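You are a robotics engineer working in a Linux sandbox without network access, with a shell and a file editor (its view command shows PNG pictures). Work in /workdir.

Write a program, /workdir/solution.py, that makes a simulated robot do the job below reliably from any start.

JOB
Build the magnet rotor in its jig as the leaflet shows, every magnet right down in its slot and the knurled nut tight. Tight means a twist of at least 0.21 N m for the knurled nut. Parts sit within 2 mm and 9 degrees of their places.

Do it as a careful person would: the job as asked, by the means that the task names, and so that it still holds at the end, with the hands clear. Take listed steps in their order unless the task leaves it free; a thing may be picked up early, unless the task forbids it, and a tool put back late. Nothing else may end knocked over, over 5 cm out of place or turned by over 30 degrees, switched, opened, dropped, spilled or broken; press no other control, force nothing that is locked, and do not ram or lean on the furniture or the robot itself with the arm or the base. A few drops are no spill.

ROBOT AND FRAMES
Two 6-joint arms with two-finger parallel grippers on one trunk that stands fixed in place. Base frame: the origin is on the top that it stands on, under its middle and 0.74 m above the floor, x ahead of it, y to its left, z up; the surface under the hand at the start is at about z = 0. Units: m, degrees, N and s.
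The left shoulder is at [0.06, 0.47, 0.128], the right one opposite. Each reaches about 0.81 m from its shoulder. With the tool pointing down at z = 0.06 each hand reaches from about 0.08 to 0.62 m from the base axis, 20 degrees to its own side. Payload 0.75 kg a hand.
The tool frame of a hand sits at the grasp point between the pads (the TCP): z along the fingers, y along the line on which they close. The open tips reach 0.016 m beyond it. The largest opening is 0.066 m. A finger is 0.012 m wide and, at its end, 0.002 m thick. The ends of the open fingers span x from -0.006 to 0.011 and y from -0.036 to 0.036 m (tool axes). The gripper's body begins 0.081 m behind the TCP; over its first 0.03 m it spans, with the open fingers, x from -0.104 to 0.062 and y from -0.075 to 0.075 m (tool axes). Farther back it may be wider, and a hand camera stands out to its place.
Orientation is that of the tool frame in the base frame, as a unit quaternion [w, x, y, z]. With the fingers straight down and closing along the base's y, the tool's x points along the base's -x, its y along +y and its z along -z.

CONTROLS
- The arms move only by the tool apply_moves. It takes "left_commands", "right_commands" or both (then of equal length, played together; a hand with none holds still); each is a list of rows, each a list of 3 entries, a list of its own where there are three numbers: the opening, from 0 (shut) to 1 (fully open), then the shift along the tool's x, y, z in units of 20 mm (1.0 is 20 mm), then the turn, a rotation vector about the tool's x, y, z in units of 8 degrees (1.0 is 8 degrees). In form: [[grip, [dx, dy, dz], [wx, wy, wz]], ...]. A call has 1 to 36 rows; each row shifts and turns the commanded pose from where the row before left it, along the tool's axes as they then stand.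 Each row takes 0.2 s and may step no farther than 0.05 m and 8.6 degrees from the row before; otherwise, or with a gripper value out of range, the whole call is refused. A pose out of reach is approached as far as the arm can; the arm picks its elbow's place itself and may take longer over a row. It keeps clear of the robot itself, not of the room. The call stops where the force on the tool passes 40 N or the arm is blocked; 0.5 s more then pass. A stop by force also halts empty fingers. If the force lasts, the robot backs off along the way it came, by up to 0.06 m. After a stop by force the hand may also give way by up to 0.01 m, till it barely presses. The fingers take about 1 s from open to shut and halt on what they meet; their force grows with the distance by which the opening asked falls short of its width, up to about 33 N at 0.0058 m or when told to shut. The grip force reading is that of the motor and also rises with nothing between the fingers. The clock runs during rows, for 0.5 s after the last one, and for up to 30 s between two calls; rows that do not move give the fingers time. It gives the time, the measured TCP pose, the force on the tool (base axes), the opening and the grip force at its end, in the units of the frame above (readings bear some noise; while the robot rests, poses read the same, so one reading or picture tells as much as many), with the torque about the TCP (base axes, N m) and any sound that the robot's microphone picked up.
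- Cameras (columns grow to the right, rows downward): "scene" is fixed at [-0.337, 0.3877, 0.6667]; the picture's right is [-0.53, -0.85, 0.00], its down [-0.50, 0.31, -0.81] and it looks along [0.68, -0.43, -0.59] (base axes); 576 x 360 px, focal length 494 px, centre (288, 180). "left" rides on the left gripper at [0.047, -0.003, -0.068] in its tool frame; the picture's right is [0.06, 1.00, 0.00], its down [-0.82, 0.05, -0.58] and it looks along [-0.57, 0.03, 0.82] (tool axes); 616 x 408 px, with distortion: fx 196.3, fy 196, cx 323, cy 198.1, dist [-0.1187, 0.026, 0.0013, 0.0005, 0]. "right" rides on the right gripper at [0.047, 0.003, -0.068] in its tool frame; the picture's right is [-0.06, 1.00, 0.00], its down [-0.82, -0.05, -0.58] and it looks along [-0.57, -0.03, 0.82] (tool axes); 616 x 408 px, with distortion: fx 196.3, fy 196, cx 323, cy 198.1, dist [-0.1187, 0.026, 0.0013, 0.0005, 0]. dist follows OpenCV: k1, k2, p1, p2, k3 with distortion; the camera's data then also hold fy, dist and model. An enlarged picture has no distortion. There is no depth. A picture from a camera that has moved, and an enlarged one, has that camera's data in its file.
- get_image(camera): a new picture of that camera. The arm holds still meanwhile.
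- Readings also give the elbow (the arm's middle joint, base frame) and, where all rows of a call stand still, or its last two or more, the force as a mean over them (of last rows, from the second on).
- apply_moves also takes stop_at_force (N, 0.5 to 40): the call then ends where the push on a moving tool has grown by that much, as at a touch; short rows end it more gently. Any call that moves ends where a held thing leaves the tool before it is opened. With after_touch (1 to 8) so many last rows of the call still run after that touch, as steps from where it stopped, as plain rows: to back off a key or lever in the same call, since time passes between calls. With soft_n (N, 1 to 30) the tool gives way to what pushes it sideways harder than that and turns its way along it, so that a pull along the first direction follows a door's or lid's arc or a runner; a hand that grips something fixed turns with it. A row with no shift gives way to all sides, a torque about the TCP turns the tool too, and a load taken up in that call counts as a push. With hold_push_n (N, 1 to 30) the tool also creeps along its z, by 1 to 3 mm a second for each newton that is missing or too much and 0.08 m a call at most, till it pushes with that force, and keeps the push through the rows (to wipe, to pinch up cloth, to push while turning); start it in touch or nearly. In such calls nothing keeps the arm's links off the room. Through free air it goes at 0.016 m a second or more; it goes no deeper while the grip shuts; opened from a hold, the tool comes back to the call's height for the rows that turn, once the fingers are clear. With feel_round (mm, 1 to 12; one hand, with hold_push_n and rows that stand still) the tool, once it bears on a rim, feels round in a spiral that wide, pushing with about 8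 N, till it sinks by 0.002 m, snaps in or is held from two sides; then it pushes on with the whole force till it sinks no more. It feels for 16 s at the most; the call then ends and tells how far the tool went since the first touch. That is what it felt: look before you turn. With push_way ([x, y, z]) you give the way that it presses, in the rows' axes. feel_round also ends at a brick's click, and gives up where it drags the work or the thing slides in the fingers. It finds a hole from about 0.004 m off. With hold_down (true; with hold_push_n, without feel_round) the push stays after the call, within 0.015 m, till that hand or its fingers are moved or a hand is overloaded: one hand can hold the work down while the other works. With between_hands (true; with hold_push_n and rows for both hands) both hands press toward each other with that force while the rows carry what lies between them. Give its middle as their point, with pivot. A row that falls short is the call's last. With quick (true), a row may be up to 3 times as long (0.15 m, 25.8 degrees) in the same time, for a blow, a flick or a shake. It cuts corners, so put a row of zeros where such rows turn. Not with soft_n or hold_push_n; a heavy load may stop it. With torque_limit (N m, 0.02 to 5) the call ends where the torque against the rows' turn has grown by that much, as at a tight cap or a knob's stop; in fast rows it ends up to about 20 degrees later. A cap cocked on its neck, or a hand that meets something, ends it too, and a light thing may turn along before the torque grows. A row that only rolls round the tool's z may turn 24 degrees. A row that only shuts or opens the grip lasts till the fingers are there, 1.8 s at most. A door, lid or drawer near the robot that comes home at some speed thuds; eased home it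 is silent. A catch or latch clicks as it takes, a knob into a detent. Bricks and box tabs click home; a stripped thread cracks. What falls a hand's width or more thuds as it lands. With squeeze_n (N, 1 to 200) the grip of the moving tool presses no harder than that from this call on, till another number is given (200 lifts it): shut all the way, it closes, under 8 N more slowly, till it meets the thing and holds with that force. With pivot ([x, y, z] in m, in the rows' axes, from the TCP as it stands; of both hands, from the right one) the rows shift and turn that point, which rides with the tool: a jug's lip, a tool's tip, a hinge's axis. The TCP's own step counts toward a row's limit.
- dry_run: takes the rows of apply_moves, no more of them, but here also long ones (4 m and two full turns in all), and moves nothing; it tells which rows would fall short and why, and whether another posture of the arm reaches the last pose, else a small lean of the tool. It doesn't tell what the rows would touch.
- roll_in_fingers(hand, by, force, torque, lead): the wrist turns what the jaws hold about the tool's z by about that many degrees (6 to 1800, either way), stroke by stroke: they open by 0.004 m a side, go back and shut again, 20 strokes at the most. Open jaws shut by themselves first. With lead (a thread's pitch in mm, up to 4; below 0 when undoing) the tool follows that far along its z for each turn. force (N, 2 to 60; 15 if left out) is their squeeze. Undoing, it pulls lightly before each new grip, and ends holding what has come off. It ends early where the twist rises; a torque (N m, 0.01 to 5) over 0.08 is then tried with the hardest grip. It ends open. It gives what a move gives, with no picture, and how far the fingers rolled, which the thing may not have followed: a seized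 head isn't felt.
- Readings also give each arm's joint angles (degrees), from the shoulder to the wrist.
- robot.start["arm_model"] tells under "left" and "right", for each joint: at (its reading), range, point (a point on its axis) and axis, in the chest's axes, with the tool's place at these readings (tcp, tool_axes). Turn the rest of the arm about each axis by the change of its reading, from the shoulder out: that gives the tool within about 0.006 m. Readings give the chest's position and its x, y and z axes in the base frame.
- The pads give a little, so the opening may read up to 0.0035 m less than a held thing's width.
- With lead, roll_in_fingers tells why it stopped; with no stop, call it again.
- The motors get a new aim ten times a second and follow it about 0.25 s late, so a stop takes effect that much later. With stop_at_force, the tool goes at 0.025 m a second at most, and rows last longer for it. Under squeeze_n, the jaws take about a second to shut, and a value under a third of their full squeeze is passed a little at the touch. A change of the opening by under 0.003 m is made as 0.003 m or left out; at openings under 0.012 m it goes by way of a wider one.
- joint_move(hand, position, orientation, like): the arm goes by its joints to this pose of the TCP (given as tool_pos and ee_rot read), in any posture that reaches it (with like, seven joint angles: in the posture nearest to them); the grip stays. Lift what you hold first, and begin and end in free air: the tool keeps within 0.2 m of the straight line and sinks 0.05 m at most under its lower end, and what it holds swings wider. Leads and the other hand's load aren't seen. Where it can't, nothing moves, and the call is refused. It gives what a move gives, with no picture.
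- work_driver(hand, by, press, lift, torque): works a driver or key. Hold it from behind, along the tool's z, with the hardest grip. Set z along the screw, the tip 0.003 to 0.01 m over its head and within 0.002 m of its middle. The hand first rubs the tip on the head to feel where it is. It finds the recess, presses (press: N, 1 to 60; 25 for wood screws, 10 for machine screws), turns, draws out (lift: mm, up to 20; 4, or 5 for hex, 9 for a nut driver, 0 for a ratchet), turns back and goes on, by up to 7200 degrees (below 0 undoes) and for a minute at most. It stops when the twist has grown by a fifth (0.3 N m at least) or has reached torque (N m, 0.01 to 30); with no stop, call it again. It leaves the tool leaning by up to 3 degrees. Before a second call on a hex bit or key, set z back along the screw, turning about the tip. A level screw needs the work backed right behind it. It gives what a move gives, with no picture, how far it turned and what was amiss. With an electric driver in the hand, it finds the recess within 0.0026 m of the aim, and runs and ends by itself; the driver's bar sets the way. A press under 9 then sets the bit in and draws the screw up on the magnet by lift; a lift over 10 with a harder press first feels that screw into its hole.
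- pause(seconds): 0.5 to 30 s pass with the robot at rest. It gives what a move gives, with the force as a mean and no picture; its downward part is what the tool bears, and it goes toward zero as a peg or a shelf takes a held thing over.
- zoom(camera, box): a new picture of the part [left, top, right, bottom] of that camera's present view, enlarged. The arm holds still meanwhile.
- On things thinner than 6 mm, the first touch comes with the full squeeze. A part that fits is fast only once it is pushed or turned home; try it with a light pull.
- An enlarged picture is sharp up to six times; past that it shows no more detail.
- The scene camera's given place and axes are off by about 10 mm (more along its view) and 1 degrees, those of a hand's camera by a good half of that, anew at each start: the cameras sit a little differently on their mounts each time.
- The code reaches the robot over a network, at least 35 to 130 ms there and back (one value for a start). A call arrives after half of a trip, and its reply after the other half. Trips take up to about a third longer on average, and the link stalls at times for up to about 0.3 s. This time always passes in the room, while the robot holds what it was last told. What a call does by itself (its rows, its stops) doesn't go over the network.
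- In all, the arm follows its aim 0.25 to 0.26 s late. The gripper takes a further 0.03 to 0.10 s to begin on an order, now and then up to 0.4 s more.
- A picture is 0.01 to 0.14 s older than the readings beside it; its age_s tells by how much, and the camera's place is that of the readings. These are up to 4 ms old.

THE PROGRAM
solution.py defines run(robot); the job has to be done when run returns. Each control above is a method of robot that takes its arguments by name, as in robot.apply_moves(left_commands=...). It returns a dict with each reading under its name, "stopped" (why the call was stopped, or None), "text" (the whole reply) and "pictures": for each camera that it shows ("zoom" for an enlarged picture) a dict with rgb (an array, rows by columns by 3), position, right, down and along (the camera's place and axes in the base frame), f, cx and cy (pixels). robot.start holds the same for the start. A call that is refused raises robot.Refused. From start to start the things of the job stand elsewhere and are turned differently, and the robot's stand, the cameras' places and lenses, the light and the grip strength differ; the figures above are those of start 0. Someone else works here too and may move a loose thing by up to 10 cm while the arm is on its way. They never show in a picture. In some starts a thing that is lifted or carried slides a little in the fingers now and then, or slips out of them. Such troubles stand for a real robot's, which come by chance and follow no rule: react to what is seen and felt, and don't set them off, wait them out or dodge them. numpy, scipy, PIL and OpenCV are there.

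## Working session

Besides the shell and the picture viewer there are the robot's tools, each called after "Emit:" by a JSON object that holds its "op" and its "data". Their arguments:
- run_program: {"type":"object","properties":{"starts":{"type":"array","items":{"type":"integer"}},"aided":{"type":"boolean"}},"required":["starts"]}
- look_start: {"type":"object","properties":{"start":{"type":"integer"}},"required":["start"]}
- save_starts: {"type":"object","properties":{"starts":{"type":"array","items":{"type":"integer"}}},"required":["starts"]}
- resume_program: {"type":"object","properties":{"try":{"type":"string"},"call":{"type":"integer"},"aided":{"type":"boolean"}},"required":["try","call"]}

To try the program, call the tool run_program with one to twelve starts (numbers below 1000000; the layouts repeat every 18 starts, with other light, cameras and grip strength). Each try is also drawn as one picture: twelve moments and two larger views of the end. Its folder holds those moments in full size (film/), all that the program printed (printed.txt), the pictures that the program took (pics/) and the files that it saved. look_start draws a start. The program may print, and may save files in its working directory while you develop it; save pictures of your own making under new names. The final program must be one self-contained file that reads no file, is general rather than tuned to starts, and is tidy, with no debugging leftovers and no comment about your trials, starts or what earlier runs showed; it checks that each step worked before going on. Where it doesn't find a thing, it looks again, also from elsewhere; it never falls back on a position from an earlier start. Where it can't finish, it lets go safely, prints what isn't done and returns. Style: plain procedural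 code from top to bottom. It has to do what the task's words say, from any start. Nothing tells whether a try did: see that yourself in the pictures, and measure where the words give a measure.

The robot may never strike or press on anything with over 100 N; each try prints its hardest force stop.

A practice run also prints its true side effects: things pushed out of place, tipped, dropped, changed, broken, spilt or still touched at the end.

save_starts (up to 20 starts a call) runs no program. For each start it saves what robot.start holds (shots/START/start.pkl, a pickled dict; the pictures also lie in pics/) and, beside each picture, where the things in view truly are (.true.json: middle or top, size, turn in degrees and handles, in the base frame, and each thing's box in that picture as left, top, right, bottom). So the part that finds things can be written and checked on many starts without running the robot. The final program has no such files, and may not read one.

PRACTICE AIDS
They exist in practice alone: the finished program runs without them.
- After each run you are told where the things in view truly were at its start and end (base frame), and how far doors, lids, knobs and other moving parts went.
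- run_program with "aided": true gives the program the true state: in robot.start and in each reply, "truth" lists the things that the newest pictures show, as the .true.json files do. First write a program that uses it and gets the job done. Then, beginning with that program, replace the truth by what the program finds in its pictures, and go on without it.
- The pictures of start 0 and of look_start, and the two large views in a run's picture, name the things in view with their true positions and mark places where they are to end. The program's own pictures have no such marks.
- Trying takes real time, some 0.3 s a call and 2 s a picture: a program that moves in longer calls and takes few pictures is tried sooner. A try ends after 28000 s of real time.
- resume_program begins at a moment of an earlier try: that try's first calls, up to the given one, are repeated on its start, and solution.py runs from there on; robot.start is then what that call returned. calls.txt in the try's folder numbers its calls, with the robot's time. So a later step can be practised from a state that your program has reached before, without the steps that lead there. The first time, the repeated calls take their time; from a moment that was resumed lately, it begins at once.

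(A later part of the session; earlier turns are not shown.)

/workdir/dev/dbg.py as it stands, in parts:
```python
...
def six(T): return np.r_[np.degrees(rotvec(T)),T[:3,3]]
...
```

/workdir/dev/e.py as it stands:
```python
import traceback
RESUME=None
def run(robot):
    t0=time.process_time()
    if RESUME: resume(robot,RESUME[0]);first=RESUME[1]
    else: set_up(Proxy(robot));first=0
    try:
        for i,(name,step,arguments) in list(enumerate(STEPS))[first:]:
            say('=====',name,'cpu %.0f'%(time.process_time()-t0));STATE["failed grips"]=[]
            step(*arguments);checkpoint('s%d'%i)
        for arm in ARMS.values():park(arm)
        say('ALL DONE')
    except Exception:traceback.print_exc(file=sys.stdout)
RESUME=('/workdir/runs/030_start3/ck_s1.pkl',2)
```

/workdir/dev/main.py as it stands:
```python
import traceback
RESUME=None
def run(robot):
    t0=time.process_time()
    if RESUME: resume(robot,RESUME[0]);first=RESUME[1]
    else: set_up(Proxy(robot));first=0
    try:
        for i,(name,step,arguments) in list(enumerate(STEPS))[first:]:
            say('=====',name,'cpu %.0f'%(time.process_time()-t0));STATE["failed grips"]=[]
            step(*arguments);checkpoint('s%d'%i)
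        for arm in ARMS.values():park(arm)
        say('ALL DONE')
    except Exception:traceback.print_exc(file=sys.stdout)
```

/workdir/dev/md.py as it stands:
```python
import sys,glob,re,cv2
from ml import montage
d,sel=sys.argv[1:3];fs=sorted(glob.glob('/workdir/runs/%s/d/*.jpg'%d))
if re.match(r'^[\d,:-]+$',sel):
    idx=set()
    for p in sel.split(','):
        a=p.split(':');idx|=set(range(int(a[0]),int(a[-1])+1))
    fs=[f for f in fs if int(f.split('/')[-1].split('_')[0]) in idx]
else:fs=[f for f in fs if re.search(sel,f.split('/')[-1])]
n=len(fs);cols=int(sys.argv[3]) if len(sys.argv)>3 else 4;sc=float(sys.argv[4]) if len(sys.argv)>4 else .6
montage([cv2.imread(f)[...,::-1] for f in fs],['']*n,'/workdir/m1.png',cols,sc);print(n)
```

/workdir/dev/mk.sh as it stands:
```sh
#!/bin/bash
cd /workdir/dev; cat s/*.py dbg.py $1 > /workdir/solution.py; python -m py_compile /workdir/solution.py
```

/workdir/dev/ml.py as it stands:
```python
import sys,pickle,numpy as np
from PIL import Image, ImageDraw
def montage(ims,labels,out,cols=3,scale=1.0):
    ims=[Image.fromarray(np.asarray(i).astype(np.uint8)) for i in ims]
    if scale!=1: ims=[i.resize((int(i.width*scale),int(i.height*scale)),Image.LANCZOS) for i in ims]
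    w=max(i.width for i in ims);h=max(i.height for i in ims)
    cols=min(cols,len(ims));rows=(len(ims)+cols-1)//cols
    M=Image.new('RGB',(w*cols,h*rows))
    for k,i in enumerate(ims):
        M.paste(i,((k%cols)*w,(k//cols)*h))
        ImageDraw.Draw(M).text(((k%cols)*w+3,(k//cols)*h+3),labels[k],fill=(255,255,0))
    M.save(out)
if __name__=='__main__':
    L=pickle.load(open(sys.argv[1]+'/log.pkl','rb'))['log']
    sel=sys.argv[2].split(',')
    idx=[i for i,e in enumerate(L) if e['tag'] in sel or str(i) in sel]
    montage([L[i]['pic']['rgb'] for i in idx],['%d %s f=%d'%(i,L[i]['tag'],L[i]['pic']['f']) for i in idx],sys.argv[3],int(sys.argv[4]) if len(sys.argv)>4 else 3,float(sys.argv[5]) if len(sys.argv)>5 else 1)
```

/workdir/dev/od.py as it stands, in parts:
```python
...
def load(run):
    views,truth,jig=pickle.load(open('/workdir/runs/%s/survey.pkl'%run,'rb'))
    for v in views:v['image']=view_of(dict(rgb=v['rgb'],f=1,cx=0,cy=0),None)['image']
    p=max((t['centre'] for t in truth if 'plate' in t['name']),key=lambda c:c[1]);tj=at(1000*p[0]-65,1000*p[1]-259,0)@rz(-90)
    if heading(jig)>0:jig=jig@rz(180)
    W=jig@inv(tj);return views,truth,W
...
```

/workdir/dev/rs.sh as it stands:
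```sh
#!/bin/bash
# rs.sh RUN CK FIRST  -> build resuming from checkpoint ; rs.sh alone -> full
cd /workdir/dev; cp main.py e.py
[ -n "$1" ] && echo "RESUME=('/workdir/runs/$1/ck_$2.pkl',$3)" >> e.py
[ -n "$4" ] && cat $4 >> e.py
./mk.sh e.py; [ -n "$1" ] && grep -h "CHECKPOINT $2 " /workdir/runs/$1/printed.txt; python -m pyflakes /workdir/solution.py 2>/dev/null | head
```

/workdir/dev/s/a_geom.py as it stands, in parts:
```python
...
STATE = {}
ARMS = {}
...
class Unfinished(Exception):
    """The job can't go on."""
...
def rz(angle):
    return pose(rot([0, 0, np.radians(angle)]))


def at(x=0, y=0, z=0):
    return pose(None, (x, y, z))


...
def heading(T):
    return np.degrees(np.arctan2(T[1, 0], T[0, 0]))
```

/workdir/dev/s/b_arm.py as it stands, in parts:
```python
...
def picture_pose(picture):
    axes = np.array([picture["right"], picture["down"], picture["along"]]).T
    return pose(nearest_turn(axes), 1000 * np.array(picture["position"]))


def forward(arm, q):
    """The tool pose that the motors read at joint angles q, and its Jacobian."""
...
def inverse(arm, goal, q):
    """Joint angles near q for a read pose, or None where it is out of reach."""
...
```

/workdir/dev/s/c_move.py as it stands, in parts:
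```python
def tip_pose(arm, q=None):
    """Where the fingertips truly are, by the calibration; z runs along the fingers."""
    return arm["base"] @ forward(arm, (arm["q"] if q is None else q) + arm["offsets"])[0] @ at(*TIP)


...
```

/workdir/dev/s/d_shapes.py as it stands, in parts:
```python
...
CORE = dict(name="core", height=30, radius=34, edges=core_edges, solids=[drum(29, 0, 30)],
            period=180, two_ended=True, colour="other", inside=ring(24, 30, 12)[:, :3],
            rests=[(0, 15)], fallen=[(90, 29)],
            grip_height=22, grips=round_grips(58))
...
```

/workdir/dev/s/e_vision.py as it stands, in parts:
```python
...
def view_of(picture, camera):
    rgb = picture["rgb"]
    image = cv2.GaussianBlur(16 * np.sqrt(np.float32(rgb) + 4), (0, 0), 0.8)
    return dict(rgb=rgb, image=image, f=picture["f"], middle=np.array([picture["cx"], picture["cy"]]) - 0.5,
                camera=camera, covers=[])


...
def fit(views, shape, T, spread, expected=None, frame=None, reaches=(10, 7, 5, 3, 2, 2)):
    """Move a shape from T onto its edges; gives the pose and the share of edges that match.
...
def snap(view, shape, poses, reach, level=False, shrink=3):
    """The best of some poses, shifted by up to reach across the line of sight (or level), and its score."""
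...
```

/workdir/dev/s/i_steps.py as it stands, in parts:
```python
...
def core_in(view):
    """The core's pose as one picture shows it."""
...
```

Emit:
{"op": "resume_program", "data": {"try": "030_start3", "call": 139}}

```text
start 3: the program ran to its end; ended at 1351 s after 667 calls; force stops 0; side effects: none; picture: runs/032_start3/film.png
truly, at the start (base frame, m): rotor shaft middle [0.422, 0.081, 0.042], turned 126.0 degrees; brass end plate middle [0.35, 0.359, 0.018], turned -90.0 degrees; brass end plate middle [0.35, 0.271, 0.018], turned -90.0 degrees; slotted rotor core middle [0.069, 0.273, 0.015], turned 5.0 degrees; wide magnet middle [0.343, -0.059, 0.019], turned -90.0 degrees; wide magnet middle [0.343, -0.103, 0.019], turned -90.0 degrees; wide magnet middle [0.343, -0.147, 0.019], turned -90.0 degrees; wide magnet middle [0.343, -0.191, 0.019], turned -90.0 degrees; narrow magnet middle [0.283, -0.059, 0.019], turned -90.0 degrees; narrow magnet middle [0.283, -0.103, 0.019], turned -90.0 degrees; narrow magnet middle [0.283, -0.147, 0.019], turned -90.0 degrees; narrow magnet middle [0.283, -0.191, 0.019], turned -90.0 degrees; knurled nut middle [0.228, 0.188, 0.008], turned -144.0 degrees; leaflet middle [0.607, 0.118, 0.133], turned -92.0 degrees
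truly, at the end (base frame, m): rotor shaft middle [0.285, 0.1, 0.05], turned 88.0 degrees; brass end plate middle [0.285, 0.1, 0.038], turned -94.0 degrees; brass end plate middle [0.285, 0.1, 0.072], turned 177.0 degrees; slotted rotor core middle [0.285, 0.1, 0.055], turned 86.0 degrees; wide magnet middle [0.284, 0.086, 0.055], turned -4.0 degrees; wide magnet middle [0.299, 0.099, 0.055], turned -94.0 degrees; wide magnet middle [0.286, 0.114, 0.055], turned -4.0 degrees; wide magnet middle [0.271, 0.101, 0.055], turned -94.0 degrees; narrow magnet middle [0.283, 0.078, 0.055], turned -4.0 degrees; narrow magnet middle [0.307, 0.098, 0.055], turned -94.0 degrees; narrow magnet middle [0.287, 0.123, 0.055], turned -5.0 degrees; narrow magnet middle [0.262, 0.102, 0.055], turned -94.0 degrees; knurled nut middle [0.285, 0.1, 0.082], turned 21.0 degrees
1.00 [ -1.53   3.53   0.00   0.09  -0.27   0.92]
CHECKPOINT s6 call 691 t 1043.2
[691 1043s] ===== the nut cpu 66
[691 1043s] candidates nut 0.48(214,185,11 t25) 0.32(337,358,8 t0) 0.29(541,13,12 t45) 0.26(306,86,15 t90) 0.24(304,98,15 t90)
[695 1075s] confirm nut [212.88 188.69   8.74] tilt 1 shares 0.86 0.86
[695 1075s] plan nut left True cost 0.0 w 29.6 [ -1.30   0.64 -118.96 212.88 188.69   8.74] [  0.00  -0.00  45.10 270.59 100.40  91.00]
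[707 1099s] shut [  0.44  -0.61   0.11] w 28.3
[712 1110s] in hand nut 0.67 [ -0.59   2.26   0.73   0.22  -0.01  -1.20]
     aim 0.2,0.4 7:-0.4,-0.5,0.4 2:0.2,-0.0,0.5 -1:-0.1,-0.2,1.1
[725 1128s] on jig nut score 0.62 share 0.65 colour 1.00 [ -0.60  -0.03   0.00   0.52  -0.52  -0.96]
CHECKPOINT s7 call 725 t 1127.5
[725 1128s] ===== tightening the nut cpu 91
[732 1138s] nut grip [  0.18   0.15  -0.20] q5 148 w 28.6
[733 1146s] turned 279 height 81.8 True [0.27, 0.19, 0.04]
[738 1161s] nut grip [  0.04  -0.14  -0.18] q5 149 w 28.6
[739 1168s] turned 279 height 80.7 True [0.1, 0.01, 0.02]
[744 1183s] nut grip [  0.19   0.87  -1.33] q5 149 w 28.3
[745 1190s] turned 279 height 79.5 True [0.24, 0.11, 0.03]
[750 1204s] nut grip [ -0.04  -0.04  -0.54] q5 148 w 28.6
[751 1214s] turned 279 height 78.3 True [-0.03, -0.12, 0.02]
[756 1228s] nut grip [ -0.75   1.61  -1.75] q5 149 w 28.6
[757 1235s] turned 279 height 77.2 True [0.15, 0.11, 0.09]
[762 1250s] nut grip [  0.18   1.08  -0.99] q5 149 w 28.3
[763 1260s] turned 279 height 76.0 True [0.28, 0.1, 0.02]
[768 1274s] nut grip [  0.02   0.06  -0.97] q5 149 w 28.6
[769 1282s] turned 279 height 74.9 True [0.07, 0.11, 0.04]
[774 1296s] nut grip [ -0.34   0.52  -1.60] q5 149 w 28.6
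  [call 775 apply_moves stopped: stopped in row 29 (left hand): the torque grew by the amount asked; the commanded pose is now the measured one]
[775 1302s] turned 214 height 74.0 False [0.08, 0.08, -0.09]
[783 1310s] twists [0.06, 0.17, 0.2, 0.2, 0.28, 0.28, 0.29, 0.36] 28.6
[788 1323s] nut grip [  0.19  -0.78   0.38] q5 149 w 28.6
  [call 789 apply_moves stopped: stopped in row 3 (left hand): the torque grew by the amount asked; the commanded pose is now the measured one]
[789 1324s] turned 3 height 74.0 False [-0.22, -0.24, -0.21]
[797 1332s] twists [0.06, 0.17, 0.2, 0.2, 0.28, 0.28, 0.29, 0.36, 0.04, 0.21, 0.22, 0.19, 0.25, 0.32, 0.22, 0.33] 28.6
[804 1342s] on jig nut score 0.65 share 0.67 colour 1.00 [ -0.07   0.01  -0.00   0.49  -0.32  -0.54]
CHECKPOINT s8 call 804 t 1341.9
[806 1351s] ALL DONE
```

```bash
cd /workdir/dev; grep -v CHECKPOINT ../runs/032_start3/printed.txt | sed -n '1,125p' | cut -c1-190 | tr -s ' '
```

```text
[139 251s] ===== the lower plate cpu 0
[139 251s] candidates plate 0.44(337,272,18 t0) 0.39(341,354,2 t0) 0.32(338,360,18 t0) 0.20(341,261,2 t0) 0.19(337,259,2 t0)
[143 257s] confirm plate [344.46 278.97 2.00] tilt 0 shares 0.32 0.23
[147 265s] confirm plate [338.25 359.52 18.00] tilt 0 shares 0.92 0.88
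[147 265s] plan plate left True cost 13.4 w 58.0 [ 0.00 -0.00 -90.00 338.25 359.52 15.00] [ -0.00 -0.00 -89.90 270.59 100.40 34.50]
[158 282s] shut [ 0.11 -0.42 0.02] w 57.1
[163 290s] in hand plate 0.83 [ -0.36 -0.37 0.04 0.43 0.05 -0.68]
 aim 0.1,-0.3 54:-0.4,0.2,0.2 49:0.0,0.3,0.8 44:-0.1,0.3,0.4 38:-0.1,0.3,-0.0 32:0.2,-0.0,0.4 27:0.1,-0.1,-0.6 22:-0.1,0.2,0.2 16:0.1,0.0,0.0 10:0.0,-0.1,-0.1 5:0.0,0.1,-0.2 0:0.0,0.2,0.
[184 318s] on jig plate score 0.57 share 0.73 colour 0.92 [ 0.31 0.01 0.00 -0.33 -0.05 -0.84]
[184 318s] ===== the core cpu 4
[184 318s] candidates core 0.47(55,274,15 t0) 0.23(334,272,15 t0) 0.21(333,363,15 t0) 0.20(333,273,15 t0) 0.15(338,359,15 t0)
[188 331s] confirm core [ 55.97 274.03 15.11] tilt 0 shares 0.93 0.88
[188 331s] plan core left True cost 0.0 w 58.0 [ 0.00 -0.01 -9.61 55.96 274.03 19.11] [ -0.00 -0.00 -104.90 270.59 100.40 58.50]
the core isn't where it was
[199 348s] on jig core score 0.17 share 0.23 colour 0.46 [ 0.39 1.33 169.73 -0.58 -0.52 -0.69]
[203 358s] confirm core [ 88.41 287.78 27.41] tilt 69 shares 0.14 0.04
[241 421s] candidates core 0.62(137,306,15 t0) 0.42(249,109,29 t90) 0.41(249,106,29 t90) 0.31(52,378,29 t90) 0.31(529,51,29 t90)
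[245 444s] confirm core [135.74 305.82 15.04] tilt 0 shares 0.95 0.88
[245 444s] plan core left True cost 0.0 w 58.0 [ 0.02 0.00 -163.55 135.74 305.82 19.04] [ -0.00 -0.00 -74.90 270.59 100.40 58.50]
[256 459s] shut [ -0.07 0.55 0.13] w 57.7
[260 466s] in hand core 0.97 [ 0.20 0.21 0.32 -0.14 -0.01 -0.53]
 aim 0.3,-0.9 aim 0.8,-0.7 aim -1.4,-0.1 50:-0.2,-0.4,0.9 45:0.0,-0.7,2.5 40:-0.1,-0.4,1.7 34:0.2,-0.6,2.0 28:0.0,-0.2,1.0 23:0.0,-0.0,1.5 18:0.2,-0.3,0.9 12:0.0,-0.2,1.1 6:0.0,-0.2,1.6 
[286 502s] on jig core score 0.56 share 0.68 colour 1.00 [ -0.37 -0.20 -0.05 -0.25 0.64 -0.69]
[286 502s] ===== the wide magnets cpu 33
[286 502s] candidates tray 0.38(301,-124,20 t0) 0.26(301,-81,20 t0) 0.08(361,-123,20 t0) 0.07(117,443,20 t0) 0.06(241,-124,20 t0)
[291 531s] confirm tray [300.40 -123.56 19.92] tilt 0 shares 0.99 0.97
[293 541s] plan wide magnet right True cost 11.4 w 18.9 [ -0.02 -25.00 -0.06 331.73 -57.59 25.20] [ 19.63 -19.59 88.54 270.61 87.67 60.78]
[304 555s] shut [ 1.69 -0.91 0.75] w 17.9
[310 563s] core 0.98 [ -0.03 -0.50 0.11 1.83 1.13 -0.31]
[310 563s] core 0.92 [ -0.06 0.30 0.11 -1.95 -0.02 -0.99]
[310 563s] in hand wide magnet 0.87 [ -0.21 -1.63 0.29 0.17 0.14 0.89]
 aim -0.7,-0.1 aim 0.5,-0.3 aim 1.5,-0.1 28:0.4,0.9,0.6 22:0.1,0.8,0.7 17:0.2,0.9,0.1 15:0.1,0.8,1.8
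[327 584s] core 0.92 [ 0.00 0.41 0.05 -1.30 0.46 -1.09]
[327 584s] slot left shade 0.49 (113) out 19.0 score 0.29
[328 584s] core 0.98 [ -0.04 -0.42 0.03 1.93 1.34 -0.14]
[328 584s] slot right shade 0.43 (139) out 30.5 score 0.48
[328 584s] plan wide magnet right True cost 14.0 w 4.8 [ 19.59 -19.61 88.38 330.42 -100.32 25.20] [ 19.63 -19.59 88.54 284.58 101.69 60.78]
[339 598s] shut [ 0.14 0.23 0.46] w 3.9
[345 604s] core 0.96 [ 0.04 -0.44 -0.02 1.98 1.40 -0.19]
[345 604s] core 0.92 [ -0.05 0.37 0.04 -1.50 0.34 -0.81]
[345 604s] in hand wide magnet 0.73 [ 0.70 3.23 -1.06 3.22 0.41 0.34]
 aim -0.8,0.8 aim -0.0,0.3 28:-0.2,0.1,-0.4 22:-0.1,0.3,1.6 19:-0.2,-0.1,1.4
[357 618s] core 0.96 [ 0.01 0.24 -0.07 -1.25 0.30 -1.12]
[357 618s] slot left shade 0.45 (110) out 1.5 score 0.32
[358 618s] core 0.97 [ -0.00 -0.48 -0.04 1.89 1.15 -0.27]
[358 618s] slot right shade 0.42 (135) out 12.0 score 0.63
[358 618s] plan wide magnet right True cost 11.9 w 18.9 [ -0.02 -25.00 -0.06 331.64 -145.59 25.21] [ 19.63 -19.59 88.54 270.56 115.67 60.78]
[369 634s] shut [ -1.24 1.25 -0.57] w 17.9
[375 641s] core 0.98 [ -0.04 -0.37 -0.09 1.88 0.95 -0.08]
[375 641s] core 0.86 [ -0.01 0.24 -0.01 -1.51 0.23 -0.88]
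[375 641s] in hand wide magnet 0.90 [ 1.18 -2.10 -0.15 -0.04 0.02 -0.54]
 aim 0.0,0.6 aim -0.5,-0.1 aim -1.0,0.3 28:0.4,0.7,-0.1 22:-0.1,0.6,-0.8 17:0.1,0.6,-1.0 14:-0.1,0.4,-0.4
[392 662s] core 0.96 [ -0.02 0.22 -0.29 -1.28 0.25 -0.99]
[392 662s] slot left shade 0.43 (110) out 1.5 score 0.32
[393 662s] core 0.95 [ -0.03 -0.47 -0.33 1.96 0.73 0.10]
[393 662s] plan wide magnet right True cost 13.9 w 4.8 [ 15.68 -15.69 88.95 330.33 -188.57 25.11] [ 15.71 -15.68 89.10 256.59 101.40 60.68]
[404 677s] shut [ -0.67 0.06 -0.36] w 3.9
[410 684s] core 0.94 [ -0.03 -0.48 -0.28 2.41 1.04 0.10]
[410 684s] core 0.91 [ -0.04 0.30 -0.30 -1.46 0.22 -0.85]
[410 684s] in hand wide magnet 0.75 [ -0.53 4.25 -1.48 2.18 0.23 0.19]
 aim -0.9,0.4 aim -0.3,0.4 aim -0.4,0.5 28:-0.3,1.1,0.5 22:0.0,2.2,1.7 19:-0.6,1.6,4.0
[427 704s] core 0.95 [ -0.03 -0.41 -0.54 1.92 1.27 0.06]
[427 704s] core 0.89 [ -0.10 0.39 -0.54 -1.58 0.19 -0.70]
[427 704s] in hand wide magnet 0.74 [ 0.12 -0.34 -0.28 0.06 0.04 -0.07]
 aim 0.3,-0.4 aim 0.8,0.9 aim -0.3,0.1 28:-0.0,0.1,0.6 22:-0.0,1.4,5.3
[441 719s] core 0.94 [ -0.08 -0.47 -0.71 1.95 1.19 0.01]
[441 719s] core 0.91 [ -0.07 0.34 -0.75 -1.76 0.28 -0.75]
[441 719s] in hand wide magnet 0.73 [ -0.12 1.43 0.36 0.37 -0.02 -0.48]
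 aim 0.2,0.2 28:-1.2,0.1,1.5 22:-0.1,1.2,5.7
[451 730s] core 0.96 [ -0.06 -0.45 -0.75 1.80 1.37 -0.10]
[451 730s] core 0.90 [ -0.07 0.33 -0.76 -1.80 0.29 -0.86]
[451 730s] in hand wide magnet 0.72 [ -0.01 0.98 -0.06 0.01 0.02 0.10]
 aim 0.1,0.6 aim -0.4,-0.3 aim -0.9,-1.2 28:-0.3,0.8,0.1 22:0.0,2.6,5.0
[467 748s] core 0.95 [ -0.15 -0.54 -0.93 0.01 0.77 0.29]
[467 748s] core 0.92 [ -0.06 0.35 -0.97 -1.91 0.33 -0.83]
[467 748s] in hand wide magnet 0.73 [ 0.30 3.41 -0.10 0.61 0.04 -1.05]
 aim 0.6,-0.4 aim 0.3,1.1 aim -0.2,-0.2 28:-0.1,0.4,0.5 22:0.6,2.3,5.3
[481 764s] core 0.95 [ -0.14 -0.48 -1.73 -0.34 0.38 0.43]
[481 764s] core 0.91 [ -0.07 0.34 -1.79 -1.99 0.27 -0.82]
[481 764s] in hand wide magnet 0.71 [ 0.02 -0.56 0.07 0.18 -0.03 -0.14]
 aim 0.1,-0.5 aim 1.0,-1.1 aim 0.1,0.4 28:-0.4,1.0,2.2 22:0.6,0.6,1.6 19:0.6,0.4,-0.0
[495 781s] core 0.94 [ 0.03 0.26 -1.48 -1.69 0.37 -1.04]
[495 781s] slot left shade 0.44 (120) out 1.5 score 0.32
[496 781s] core 0.96 [ -0.14 -0.47 -1.46 -0.24 0.55 0.49]
[496 781s] slot right shade 0.43 (141) out 19.5 score 0.43
[496 781s] ===== the narrow magnets cpu 58
[496 781s] plan narrow magnet right True cost 11.4 w 12.9 [ -0.02 -25.00 -0.06 271.73 -57.53 25.20] [ 19.63 -19.59 88.54 270.63 79.17 60.78]
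[507 797s] shut [ 0.06 -0.35 0.47] w 11.8
[513 805s] core 0.98 [ -0.09 -0.51 -1.46 -0.19 0.70 0.39]
[513 805s] core 0.91 [ -0.06 0.34 -1.52 -1.90 0.29 -0.79]
[513 805s] in hand narrow magnet 0.94 [ 0.35 -0.92 1.22 -0.46 0.08 0.63]
 aim -0.9,0.5 aim -0.7,0.8 aim 0.3,0.5 28:0.3,-0.0,0.3 22:1.1,2.0,5.1
[529 823s] core 0.95 [ 0.01 -0.50 -2.12 2.43 1.17 -0.98]
[529 823s] core 0.92 [ -0.06 0.23 -2.07 -1.43 0.25 -0.93]
[529 823s] in hand narrow magnet 0.87 [ -0.56 4.99 0.19 0.37 0.05 -0.75]
 aim 0.1,0.3 28:-0.5,1.1,1.8 22:-0.6,1.0,1.4 16:-0.3,0.7,1.8
[539 836s] core 0.98 [ -0.06 0.20 -2.47 -1.34 0.27 -1.08]
[539 836s] slot left shade 0.50 (108) out 1.0 score 0.26
[540 836s] core 0.98 [ -0.11 -0.57 -2.42 0.14 0.65 0.41]
[540 836s] slot right shade 0.46 (136) out 13.5 score 0.40
[540 836s] plan narrow magnet right True cost 11.7 w 4.8 [ 19.59 -19.61 88.38 270.42 -100.26 25.21] [ 19.63 -19.59 88.54 293.08 101.71 60.78]
[551 850s] shut [ 0.09 0.27 0.23] w 3.9
[557 857s] core 0.96 [ 0.01 -0.45 -2.51 2.01 1.24 -0.01]
[557 857s] core 0.90 [ -0.06 0.30 -2.45 -1.53 0.26 -0.89]
[557 857s] in hand narrow magnet 0.93 [ -0.52 -0.78 -0.65 0.35 0.07 -1.58]
 aim -0.8,0.1 aim -1.3,1.6 aim -1.0,0.4 28:-0.4,-0.3,2.3 22:0.2,0.5,2.9 16:-0.2,0.2,2.4
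[573 876s] core 0.96 [ -0.04 0.21 -2.53 -1.34 0.28 -1.08]
[573 876s] slot left shade 0.48 (109) out 1.0 score 0.25
[574 876s] core 0.96 [ 0.05 -0.46 -2.56 2.07 1.25 -0.09]
[574 876s] slot right shade 0.44 (126) out 19.0 score 0.33
[574 876s] plan narrow magnet right True cost 12.4 w 12.9 [ -0.02 -30.00 -0.06 271.88 -145.53 25.33] [ 23.54 -23.50 87.85 270.54 124.40 60.90]
[585 892s] shut [ -0.26 0.08 0.79] w 11.8
[591 900s] core 0.99 [ -0.08 -0.24 -2.50 1.77 0.93 0.00]
[591 900s] core 0.87 [ -0.04 0.28 -2.51 -1.50 0.27 -0.91]
[591 900s] in hand narrow magnet 0.85 [ 0.52 -1.68 1.30 -0.46 0.10 -0.32]
 aim -0.6,0.1 aim -0.6,0.9 aim -0.3,-0.1 28:0.3,0.7,1.2 22:0.6,2.3,5.5
[605 916s] core 0.98 [ -0.02 -0.20 -3.06 1.72 1.01 -0.03]
[605 916s] core 0.87 [ -0.05 0.38 -3.03 -1.80 0.21 -0.78]
[605 916s] in hand narrow magnet 0.79 [ 0.14 1.44 0.51 0.06 -0.00 -0.11]
 aim 0.7,-0.4 aim -0.5,0.1 aim 0.0,0.2 28:0.1,0.3,1.4 22:0.3,0.6,2.4 15:-0.1,0.7,0.1
[619 934s] core 0.96 [ -0.03 0.19 -3.21 -1.50 0.24 -1.09]
[619 934s] slot left shade 0.46 (110) out 1.5 score 0.26
[620 934s] core 0.99 [ -0.03 -0.17 -3.20 1.49 1.07 -0.31]
[620 934s] slot right shade 0.43 (148) out 1.0 score 0.31
[620 934s] plan narrow magnet right True cost 11.4 w 4.8 [ 19.59 -19.61 88.38 270.33 -188.26 25.21] [ 19.63 -19.59 88.54 248.08 101.62 60.78]
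```

View /workdir/runs/032_start3/film.png

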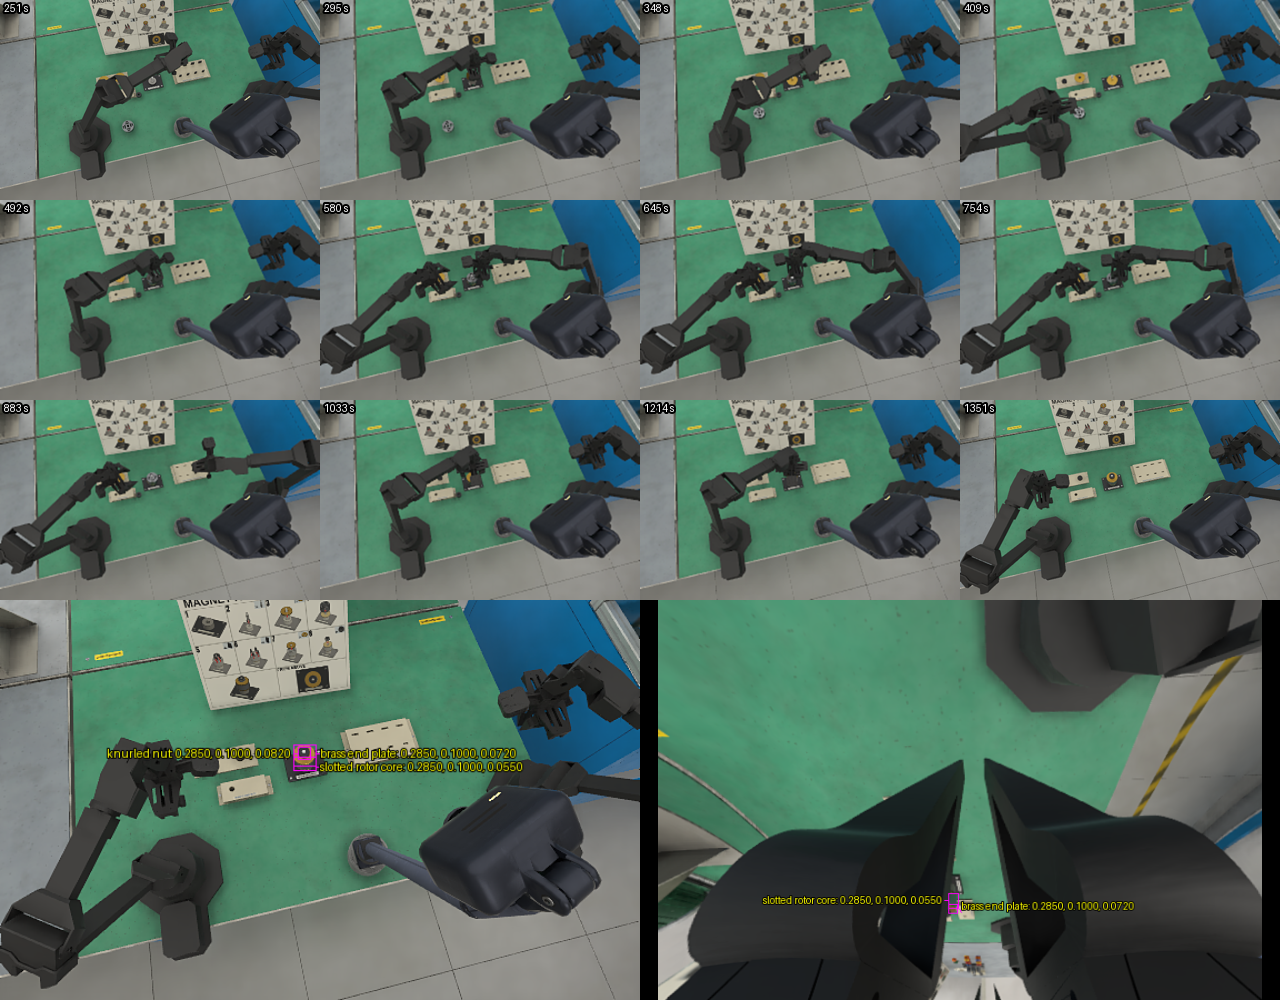

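```bash
cd /workdir/dev; ls ../runs/032_start3/d | grep -E 'c(451|467|513|529)_' | tr '\n' ' '; python md.py 032_start3 'c(451|467|513|529)_' 4 0.75
```

```text
081_c451_core.jpg 082_c451_core.jpg 083_c451_widemagnet_held.jpg 084_c451_widemagnet_held.jpg 085_c467_core.jpg 086_c467_core.jpg 087_c467_widemagnet_held.jpg 088_c467_widemagnet_held.jpg 097_c513_core.jpg 098_c513_core.jpg 099_c513_narrowmagnet_held.jpg 100_c513_narrowmagnet_held.jpg 101_c529_core.jpg 102_c529_core.jpg 103_c529_narrowmagnet_held.jpg 104_c529_narrowmagnet_held.jpg 16
```

View /workdir/m1.png

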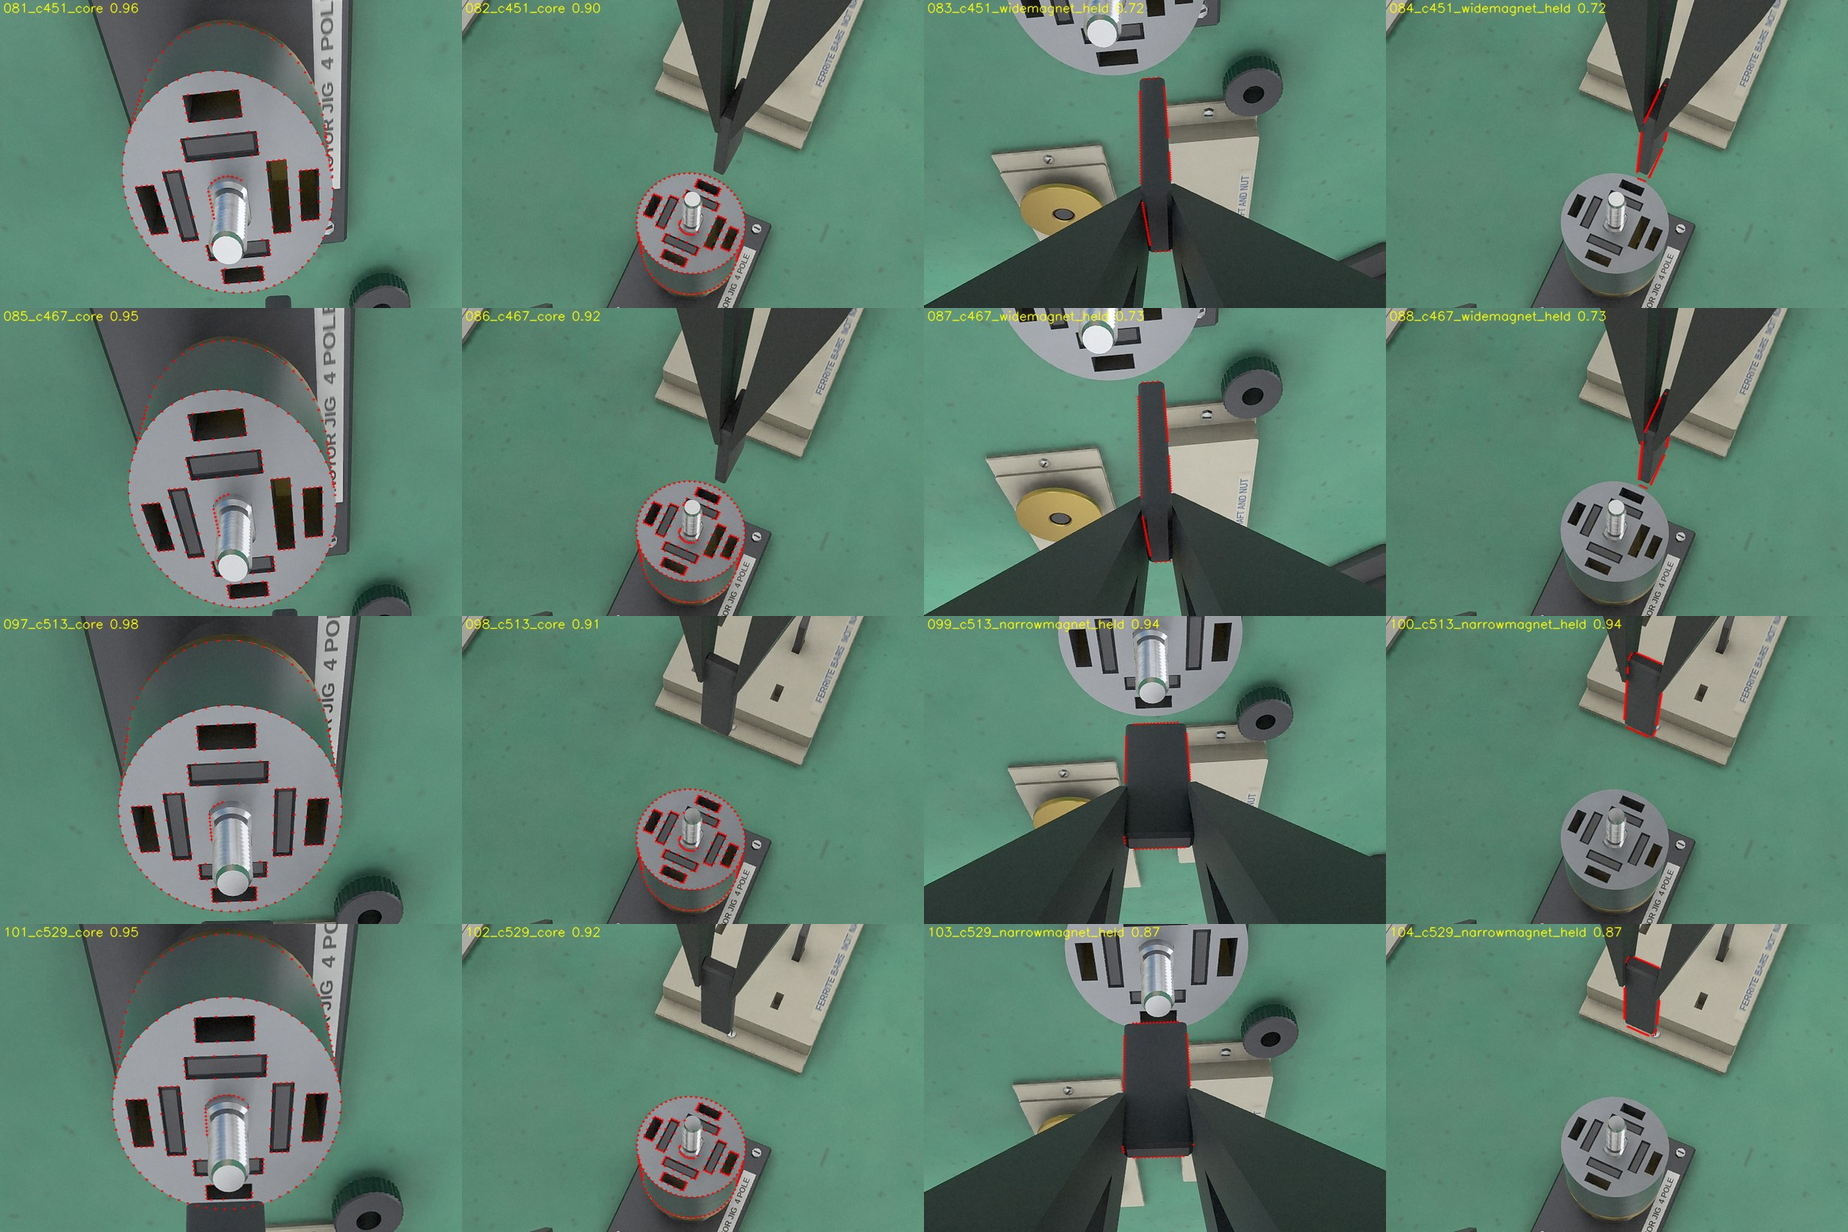

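```bash
cd /workdir/runs/032_start3; ls pics | wc -l; ls pics | sed -n '100,112p' | tr '\n' ' '; f=$(ls pics/*zoom.json | sed -n 80p); cat $f | tr -d ' \n'; echo; sed -n '445,470p' calls.txt | tr '\n' ';'; cat /workdir/dev/od.py /workdir/dev/lib.py
```

```text
272
375_zoom.png 379_zoom.json 379_zoom.png 381_zoom.json 381_zoom.png 390_zoom.json 390_zoom.png 391_zoom.json 391_zoom.png 392_zoom.json 392_zoom.png 405_zoom.json 405_zoom.png {"position":[0.2573,0.0338,0.2035],"right":[-0.9968,0.0793,-0.0058],"down":[0.0312,0.4569,0.889],"along":[0.0731,0.886,-0.4579],"f":577.5,"cx":390.9,"cy":652.3,"age_s":0.042}
445 724.9 s apply_moves;446 726.3 s apply_moves;447 728.7 s apply_moves;448 730.1 s apply_moves;449 730.1 s zoom;450 730.2 s zoom;451 730.5 s zoom;452 732.3 s apply_moves;453 733.5 s apply_moves;454 734.7 s apply_moves;455 735.9 s apply_moves;456 737.2 s apply_moves;457 738.6 s apply_moves;458 739.7 s apply_moves;459 740.9 s apply_moves;460 742.1 s apply_moves;461 743.5 s apply_moves;462 744.7 s apply_moves;463 747.1 s apply_moves;464 748.5 s apply_moves;465 748.5 s zoom;466 748.6 s zoom;467 748.7 s zoom;468 750.5 s apply_moves;469 751.7 s apply_moves;470 752.9 s apply_moves;from lib import *
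def load(run):
    views,truth,jig=pickle.load(open('/workdir/runs/%s/survey.pkl'%run,'rb'))
    for v in views:v['image']=view_of(dict(rgb=v['rgb'],f=1,cx=0,cy=0),None)['image']
    p=max((t['centre'] for t in truth if 'plate' in t['name']),key=lambda c:c[1]);tj=at(1000*p[0]-65,1000*p[1]-259,0)@rz(-90)
    if heading(jig)>0:jig=jig@rz(180)
    W=jig@inv(tj);return views,truth,W
def tp(truth,W,shape):
    key={'shaft':'shaft','plate':'plate','core':'core','nut':'nut'}.get(shape['name'],shape['name'])
    return [W@at(*1000*np.array(t['centre']))@rz(t['yaw'])@rx(t['tilt'])@at(z=-shape['height']/2) for t in truth if key in t['name']]
def table_mask(view):
    if 'table' not in view:
        c=np.log(cv2.GaussianBlur(np.float32(view['rgb']),(0,0),1)+8);view['table']=c[...,1]-(c[...,0]+c[...,2])/2
    return view['table']
import glob,os
_d=os.path.dirname(os.path.abspath(__file__))
exec(''.join(open(f).read() for f in sorted(glob.glob(_d+'/s/*.py'))+[_d+'/dbg.py']))
from ml import montage
```

```bash
cd /workdir/dev; cat > t8.py <<'EOF'
from lib import *
import json
run='/workdir/runs/032_start3/'
st,arms,n=pickle.load(open(run+'ck_s5.pkl','rb'));STATE.update(st);ARMS.update(arms)
def getview(c,arm,off=139):
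    f=run+'pics/%03d_zoom'%(c-off);p=json.load(open(f+'.json'));p['rgb']=cv2.imread(f+'.png')[...,::-1].copy()
    T=picture_pose(p)@inv(arm['read_mount']);q=inverse(arm,T,np.array(Q0[arm['hand']]))
    v=view_of(p,tip_pose(arm,q)@arm['mount']);v['q']=q;v['p']=p;return v
R,L=ARMS['right'],ARMS['left'];Q0={h:a['q'] for h,a in ARMS.items()}
if __name__=='__main__':
  for c in (309,328,344,358,374,393,409,426,440,450,466,480,496,512,528,540,556,574,590,604,620):
    v=getview(c,R);v['covers']=STATE['built'][:4]
    T=snap(v,CORE,[STATE['core']@rz(y) for y in(-4,-2,0,2)],5,True)[0]
    T,s=fit([v],CORE,T,[5,5,5,10,10,10],reaches=(7,5,3,2,2,2))
    d=inv(at(*STATE['core'][:3,3]+[0,0,30]))@T@at(z=30)@rz(-heading(STATE['core']))
    print(c,'%.2f'%s,six(d),np.degrees(v['q']),v['p']['age_s'],v['p']['f'])
EOF
python t8.py
```

```text
Traceback (most recent call last):
  File "/workdir/dev/t8.py", line 12, in <module>
    v=getview(c,R);v['covers']=STATE['built'][:4]
  File "/workdir/dev/t8.py", line 6, in getview
    f=run+'pics/%03d_zoom'%(c-off);p=json.load(open(f+'.json'));p['rgb']=cv2.imread(f+'.png')[...,::-1].copy()
                                               ~~~~^^^^^^^^^^^
FileNotFoundError: [Errno 2] No such file or directory: '/workdir/runs/032_start3/pics/170_zoom.json'
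```

```bash
cd /workdir/dev; ls ../runs/032_start3/pics | head -4; sed -i 's/off=139/off=0/' t8.py; python t8.py
```

```text
171_zoom.json
171_zoom.png
173_zoom.json
173_zoom.pngTraceback (most recent call last):
  File "/workdir/dev/t8.py", line 12, in <module>
    v=getview(c,R);v['covers']=STATE['built'][:4]
  File "/workdir/dev/t8.py", line 6, in getview
    f=run+'pics/%03d_zoom'%(c-off);p=json.load(open(f+'.json'));p['rgb']=cv2.imread(f+'.png')[...,::-1].copy()
                                               ~~~~^^^^^^^^^^^
FileNotFoundError: [Errno 2] No such file or directory: '/workdir/runs/032_start3/pics/309_zoom.json'
```

```bash
cd /workdir/dev; ls ../runs/032_start3/pics | grep json | cut -c1-3 | tr '\n' ' '; echo; grep -c zoom ../runs/032_start3/calls.txt;  grep zoom ../runs/032_start3/calls.txt | cut -d' ' -f1 | tr '\n' ' '
```

```text
171 173 175 177 180 184 186 197 218 220 222 225 229 234 237 239 241 246 248 250 252 254 256 261 263 265 267 269 271 274 276 278 280 282 285 287 291 293 303 328 330 334 336 342 344 354 355 356 374 375 379 381 390 391 392 405 406 410 412 421 422 423 441 442 446 448 458 459 460 475 476 477 490 491 492 500 501 502 516 517 518 531 532 533 547 548 552 554 564 565 566 580 581 582 592 593 598 600 609 610 611 627 628 633 635 644 645 646 658 659 660 675 676 680 682 691 692 693 704 705 709 711 715 717 727 747 749 751 753 759 761 771 782 784 864 866 
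192
4 5 7 8 10 13 14 16 18 19 21 23 25 26 28 30 32 33 37 38 40 43 44 46 48 49 51 53 55 56 58 60 62 63 68 70 72 74 76 78 82 84 86 88 90 92 94 96 98 100 102 104 108 110 120 137 139 141 143 145 147 151 153 163 182 184 186 188 192 197 199 201 203 207 209 211 213 215 217 221 223 225 227 229 231 233 235 237 239 241 243 245 249 251 260 284 286 289 291 297 299 308 309 310 327 328 332 334 343 344 345 357 358 362 364 373 374 375 392 393 397 399 408 409 410 425 426 427 439 440 441 449 450 451 465 466 467 479 480 481 495 496 500 502 511 512 513 527 528 529 539 540 544 546 555 556 557 573 574 578 580 589 590 591 603 604 605 619 620 624 626 635 636 637 648 649 652 654 658 660 670 689 691 693 695 700 702 712 723 725 802 804 
```

```bash
cd /workdir/dev; python - <<'EOF'
s=open('t8.py').read()
s=s.replace("def getview(c,arm,off=0):\n    f=run+'pics/%03d_zoom'%(c-off)","Z=[int(l.split()[0]) for l in open(run+'calls.txt') if 'zoom' in l];P=sorted(glob.glob(run+'pics/*_zoom.json'));MAP=dict(zip(Z[::-1],P[::-1]))\ndef getview(c,arm):\n    f=MAP[c][:-5]")
open('t8.py','w').write(s)
EOF
python t8.py
```

```text
309 0.97 [ -0.61   0.19   0.11   0.72   0.57   0.52] [ 65.85  34.06  56.08   9.69  64.97 -27.34] 0.04 695.9
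328 0.98 [ -0.59   0.14   0.06   0.69   0.36   0.55] [ 66.36  35.50  53.07   8.08  68.54 -26.59] 0.035 601.9
344 0.97 [ -0.57   0.11   0.05   0.53   0.31   0.59] [ 65.46  39.80  45.38   9.28  70.18 -26.85] 0.05 600.8
358 0.97 [ -0.62   0.17   0.01   0.41   0.06   0.67] [ 64.42  38.21  48.83  12.21  66.48 -28.18] 0.038 491.3
374 0.98 [ -0.54   0.17  -0.04   0.24   0.01   0.76] [ 67.25  42.71  39.83   9.21  72.36 -24.92] 0.025 640.9
393 0.96 [ -0.66   0.15  -0.29   0.49   0.08   0.70] [ 67.10  47.35  31.26   8.72  79.41 -24.09] 0.05 495.0
409 0.94 [ -0.58   0.18  -0.29   0.59  -0.17   0.67] [ 68.71  41.98  39.84   6.17  77.45 -23.08] 0.032 654.7
426 0.95 [ -0.57   0.19  -0.53   0.35  -0.00   0.51] [ 68.34  37.74  48.64   7.32  69.38 -22.41] 0.026 614.6
440 0.95 [ -0.61   0.26  -0.72   0.63   0.27   0.41] [ 68.30  38.30  47.77   7.37  70.09 -21.88] 0.043 621.1
450 0.96 [ -0.61   0.21  -0.74   0.67   0.51   0.72] [ 68.32  36.99  50.24   7.44  67.53 -22.06] 0.026 600.2
466 0.95 [ -0.59   0.19  -0.92   0.85   0.26   0.32] [ 68.00  35.82  53.07   8.63  64.80 -22.86] 0.042 577.5
480 0.96 [ -0.52   0.16  -1.73   0.46   0.58   0.44] [ 67.69  33.96  56.60  10.37  60.10 -24.00] 0.04 615.2
496 0.97 [ -0.56   0.23  -1.44   0.62   0.46   0.55] [ 68.10  34.09  56.30   9.42  60.40 -22.59] 0.045 501.3
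512 0.97 [ -0.58   0.11  -1.46   0.74   0.44   0.42] [ 65.60  32.31  58.54  10.25  64.11 -28.08] 0.033 734.1
528 0.95 [ -0.56   0.07  -2.07   0.90   0.12   0.86] [ 65.93  33.54  55.80   8.60  66.81 -26.80] 0.05 762.1
540 0.98 [ -0.63   0.14  -2.41   0.71   0.14   0.43] [ 65.50  29.08  65.23  10.95  57.46 -28.96] 0.043 601.3
556 0.96 [ -0.58   0.11  -2.43   0.52   0.08   0.74] [ 64.39  41.09  43.25  10.02  70.84 -27.75] 0.051 588.1
574 0.96 [ -0.58   0.10  -2.54   0.55   0.23   0.53] [ 64.86  41.23  42.94   7.95  71.48 -24.01] 0.052 488.3
590 0.99 [ -0.44   0.23  -2.46   0.42   0.01   0.72] [ 67.03  39.63  47.04  11.27  63.68 -26.59] 0.033 768.4
604 0.98 [ -0.37   0.16  -3.00   0.28   0.73   0.57] [ 67.13  41.40  43.87   9.71  66.80 -24.44] 0.034 695.2
620 0.99 [ -0.36   0.23  -3.14   0.52   0.11   0.61] [ 66.83  39.87  47.25  10.55  63.45 -25.66] 0.031 571.9
```

```bash
cd /workdir/dev; cat > t9.py <<'EOF'
from t8 import *
say=lambda *a:print(*a)
import lib;lib.say=say;lib.DEBUG=lambda *a,**k:0
print(six(STATE['core']))
for c in (309,328,450,466,512,528):
    v=getview(c,R);core_in(v)
    T=picture_pose(v['p']);print('     ',six(inv(forward(R,v['q'])[0]@R['read_mount'])@T), norm(v['p']['right']),np.dot(v['p']['right'],v['p']['along']))
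EOF
python t9.py
```

```text
[  0.00   0.00 -89.90 270.59 100.40  39.50]
  core 0.98 [ -0.16  -0.57   0.11  -0.27   0.63   0.51]
      [  0.00   0.00   0.00  -0.00   0.00   0.00] 1.000005089987046 8.871999999999056e-05
  core 0.98 [ -0.13  -0.52   0.07  -0.10   0.63   0.52]
      [  0.00   0.00   0.00  -0.00   0.00   0.00] 0.9999545289661925 0.00011457000000000025
  core 0.96 [ -0.18  -0.56  -0.74  -0.22   0.58   0.70]
      [  0.00   0.00  -0.00  -0.00   0.00   0.00] 0.9999968549950545 9.023000000000227e-05
  core 0.95 [ -0.15  -0.54  -0.93   0.02   0.77   0.29]
      [ -0.00   0.00   0.00  -0.00   0.00   0.00] 0.9999661844282536 4.9539999999996744e-05
  core 0.98 [ -0.09  -0.51  -1.46  -0.19   0.70   0.39]
      [  0.00   0.00   0.00  -0.00   0.00   0.00] 0.9999709445778913 3.361000000000577e-05
  core 0.95 [ -0.07  -0.51  -2.07   0.14   0.85   0.84]
      [  0.00   0.00   0.00  -0.00   0.00   0.00] 1.0000177048432692 8.110999999999523e-05
```

```bash
cd /workdir/dev; cat > t9.py <<'EOF'
from t8 import *
import lib;lib.say=lambda *a:print(*a);lib.DEBUG=lambda *a,**k:0
for c in (310,327,345,357):
    v=getview(c,L);core_in(v);print(v['p']['position'],np.degrees(v['q']))
for c in (308,309,328):
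    v=getview(c,R);print(v['p']['position'],v['p']['along'],np.degrees(v['q']))
EOF
python t9.py; cat > x.py <<'EOF'
_z=zoom
def zoom(arm,box):
    q0=arm['q'].copy();v=_z(arm,box);say('zoom',arm['hand'],np.degrees(v['q']-q0),v['camera'][:3,3]);return v
_p=peck
def peck(*a):raise Unfinished('stop')
EOF
./rs.sh 032_start3 s3 4 x.py
```

```text
  core 0.92 [ -0.06   0.30   0.10  -1.95  -0.02  -1.00]
[0.235, 0.2178, 0.2932] [ 47.24 -32.21 135.15  26.92  34.08 141.05]
  core 0.92 [  0.00   0.41   0.05  -1.31   0.46  -1.09]
[0.2356, 0.2173, 0.2925] [ 47.21 -31.99 135.11  26.99  34.02 140.93]
  core 0.92 [ -0.06   0.37   0.04  -1.50   0.34  -0.81]
[0.2357, 0.2171, 0.2922] [ 47.23 -31.92 135.10  26.97  34.02 140.96]
  core 0.96 [  0.01   0.23  -0.07  -1.25   0.30  -1.13]
[0.2358, 0.217, 0.292] [ 47.23 -31.88 135.10  26.99  34.01 140.94]
[0.2734, 0.0176, 0.2034] [0.0483, 0.8793, -0.4738] [ 65.84  34.04  56.11   9.69  64.96 -27.34]
[0.2734, 0.0177, 0.2034] [0.0483, 0.8794, -0.4738] [ 65.85  34.06  56.08   9.69  64.97 -27.34]
[0.2721, 0.0185, 0.2056] [0.0458, 0.859, -0.5101] [ 66.36  35.50  53.07   8.08  68.54 -26.59]
CHECKPOINT s3 call 286 t 502.2
```

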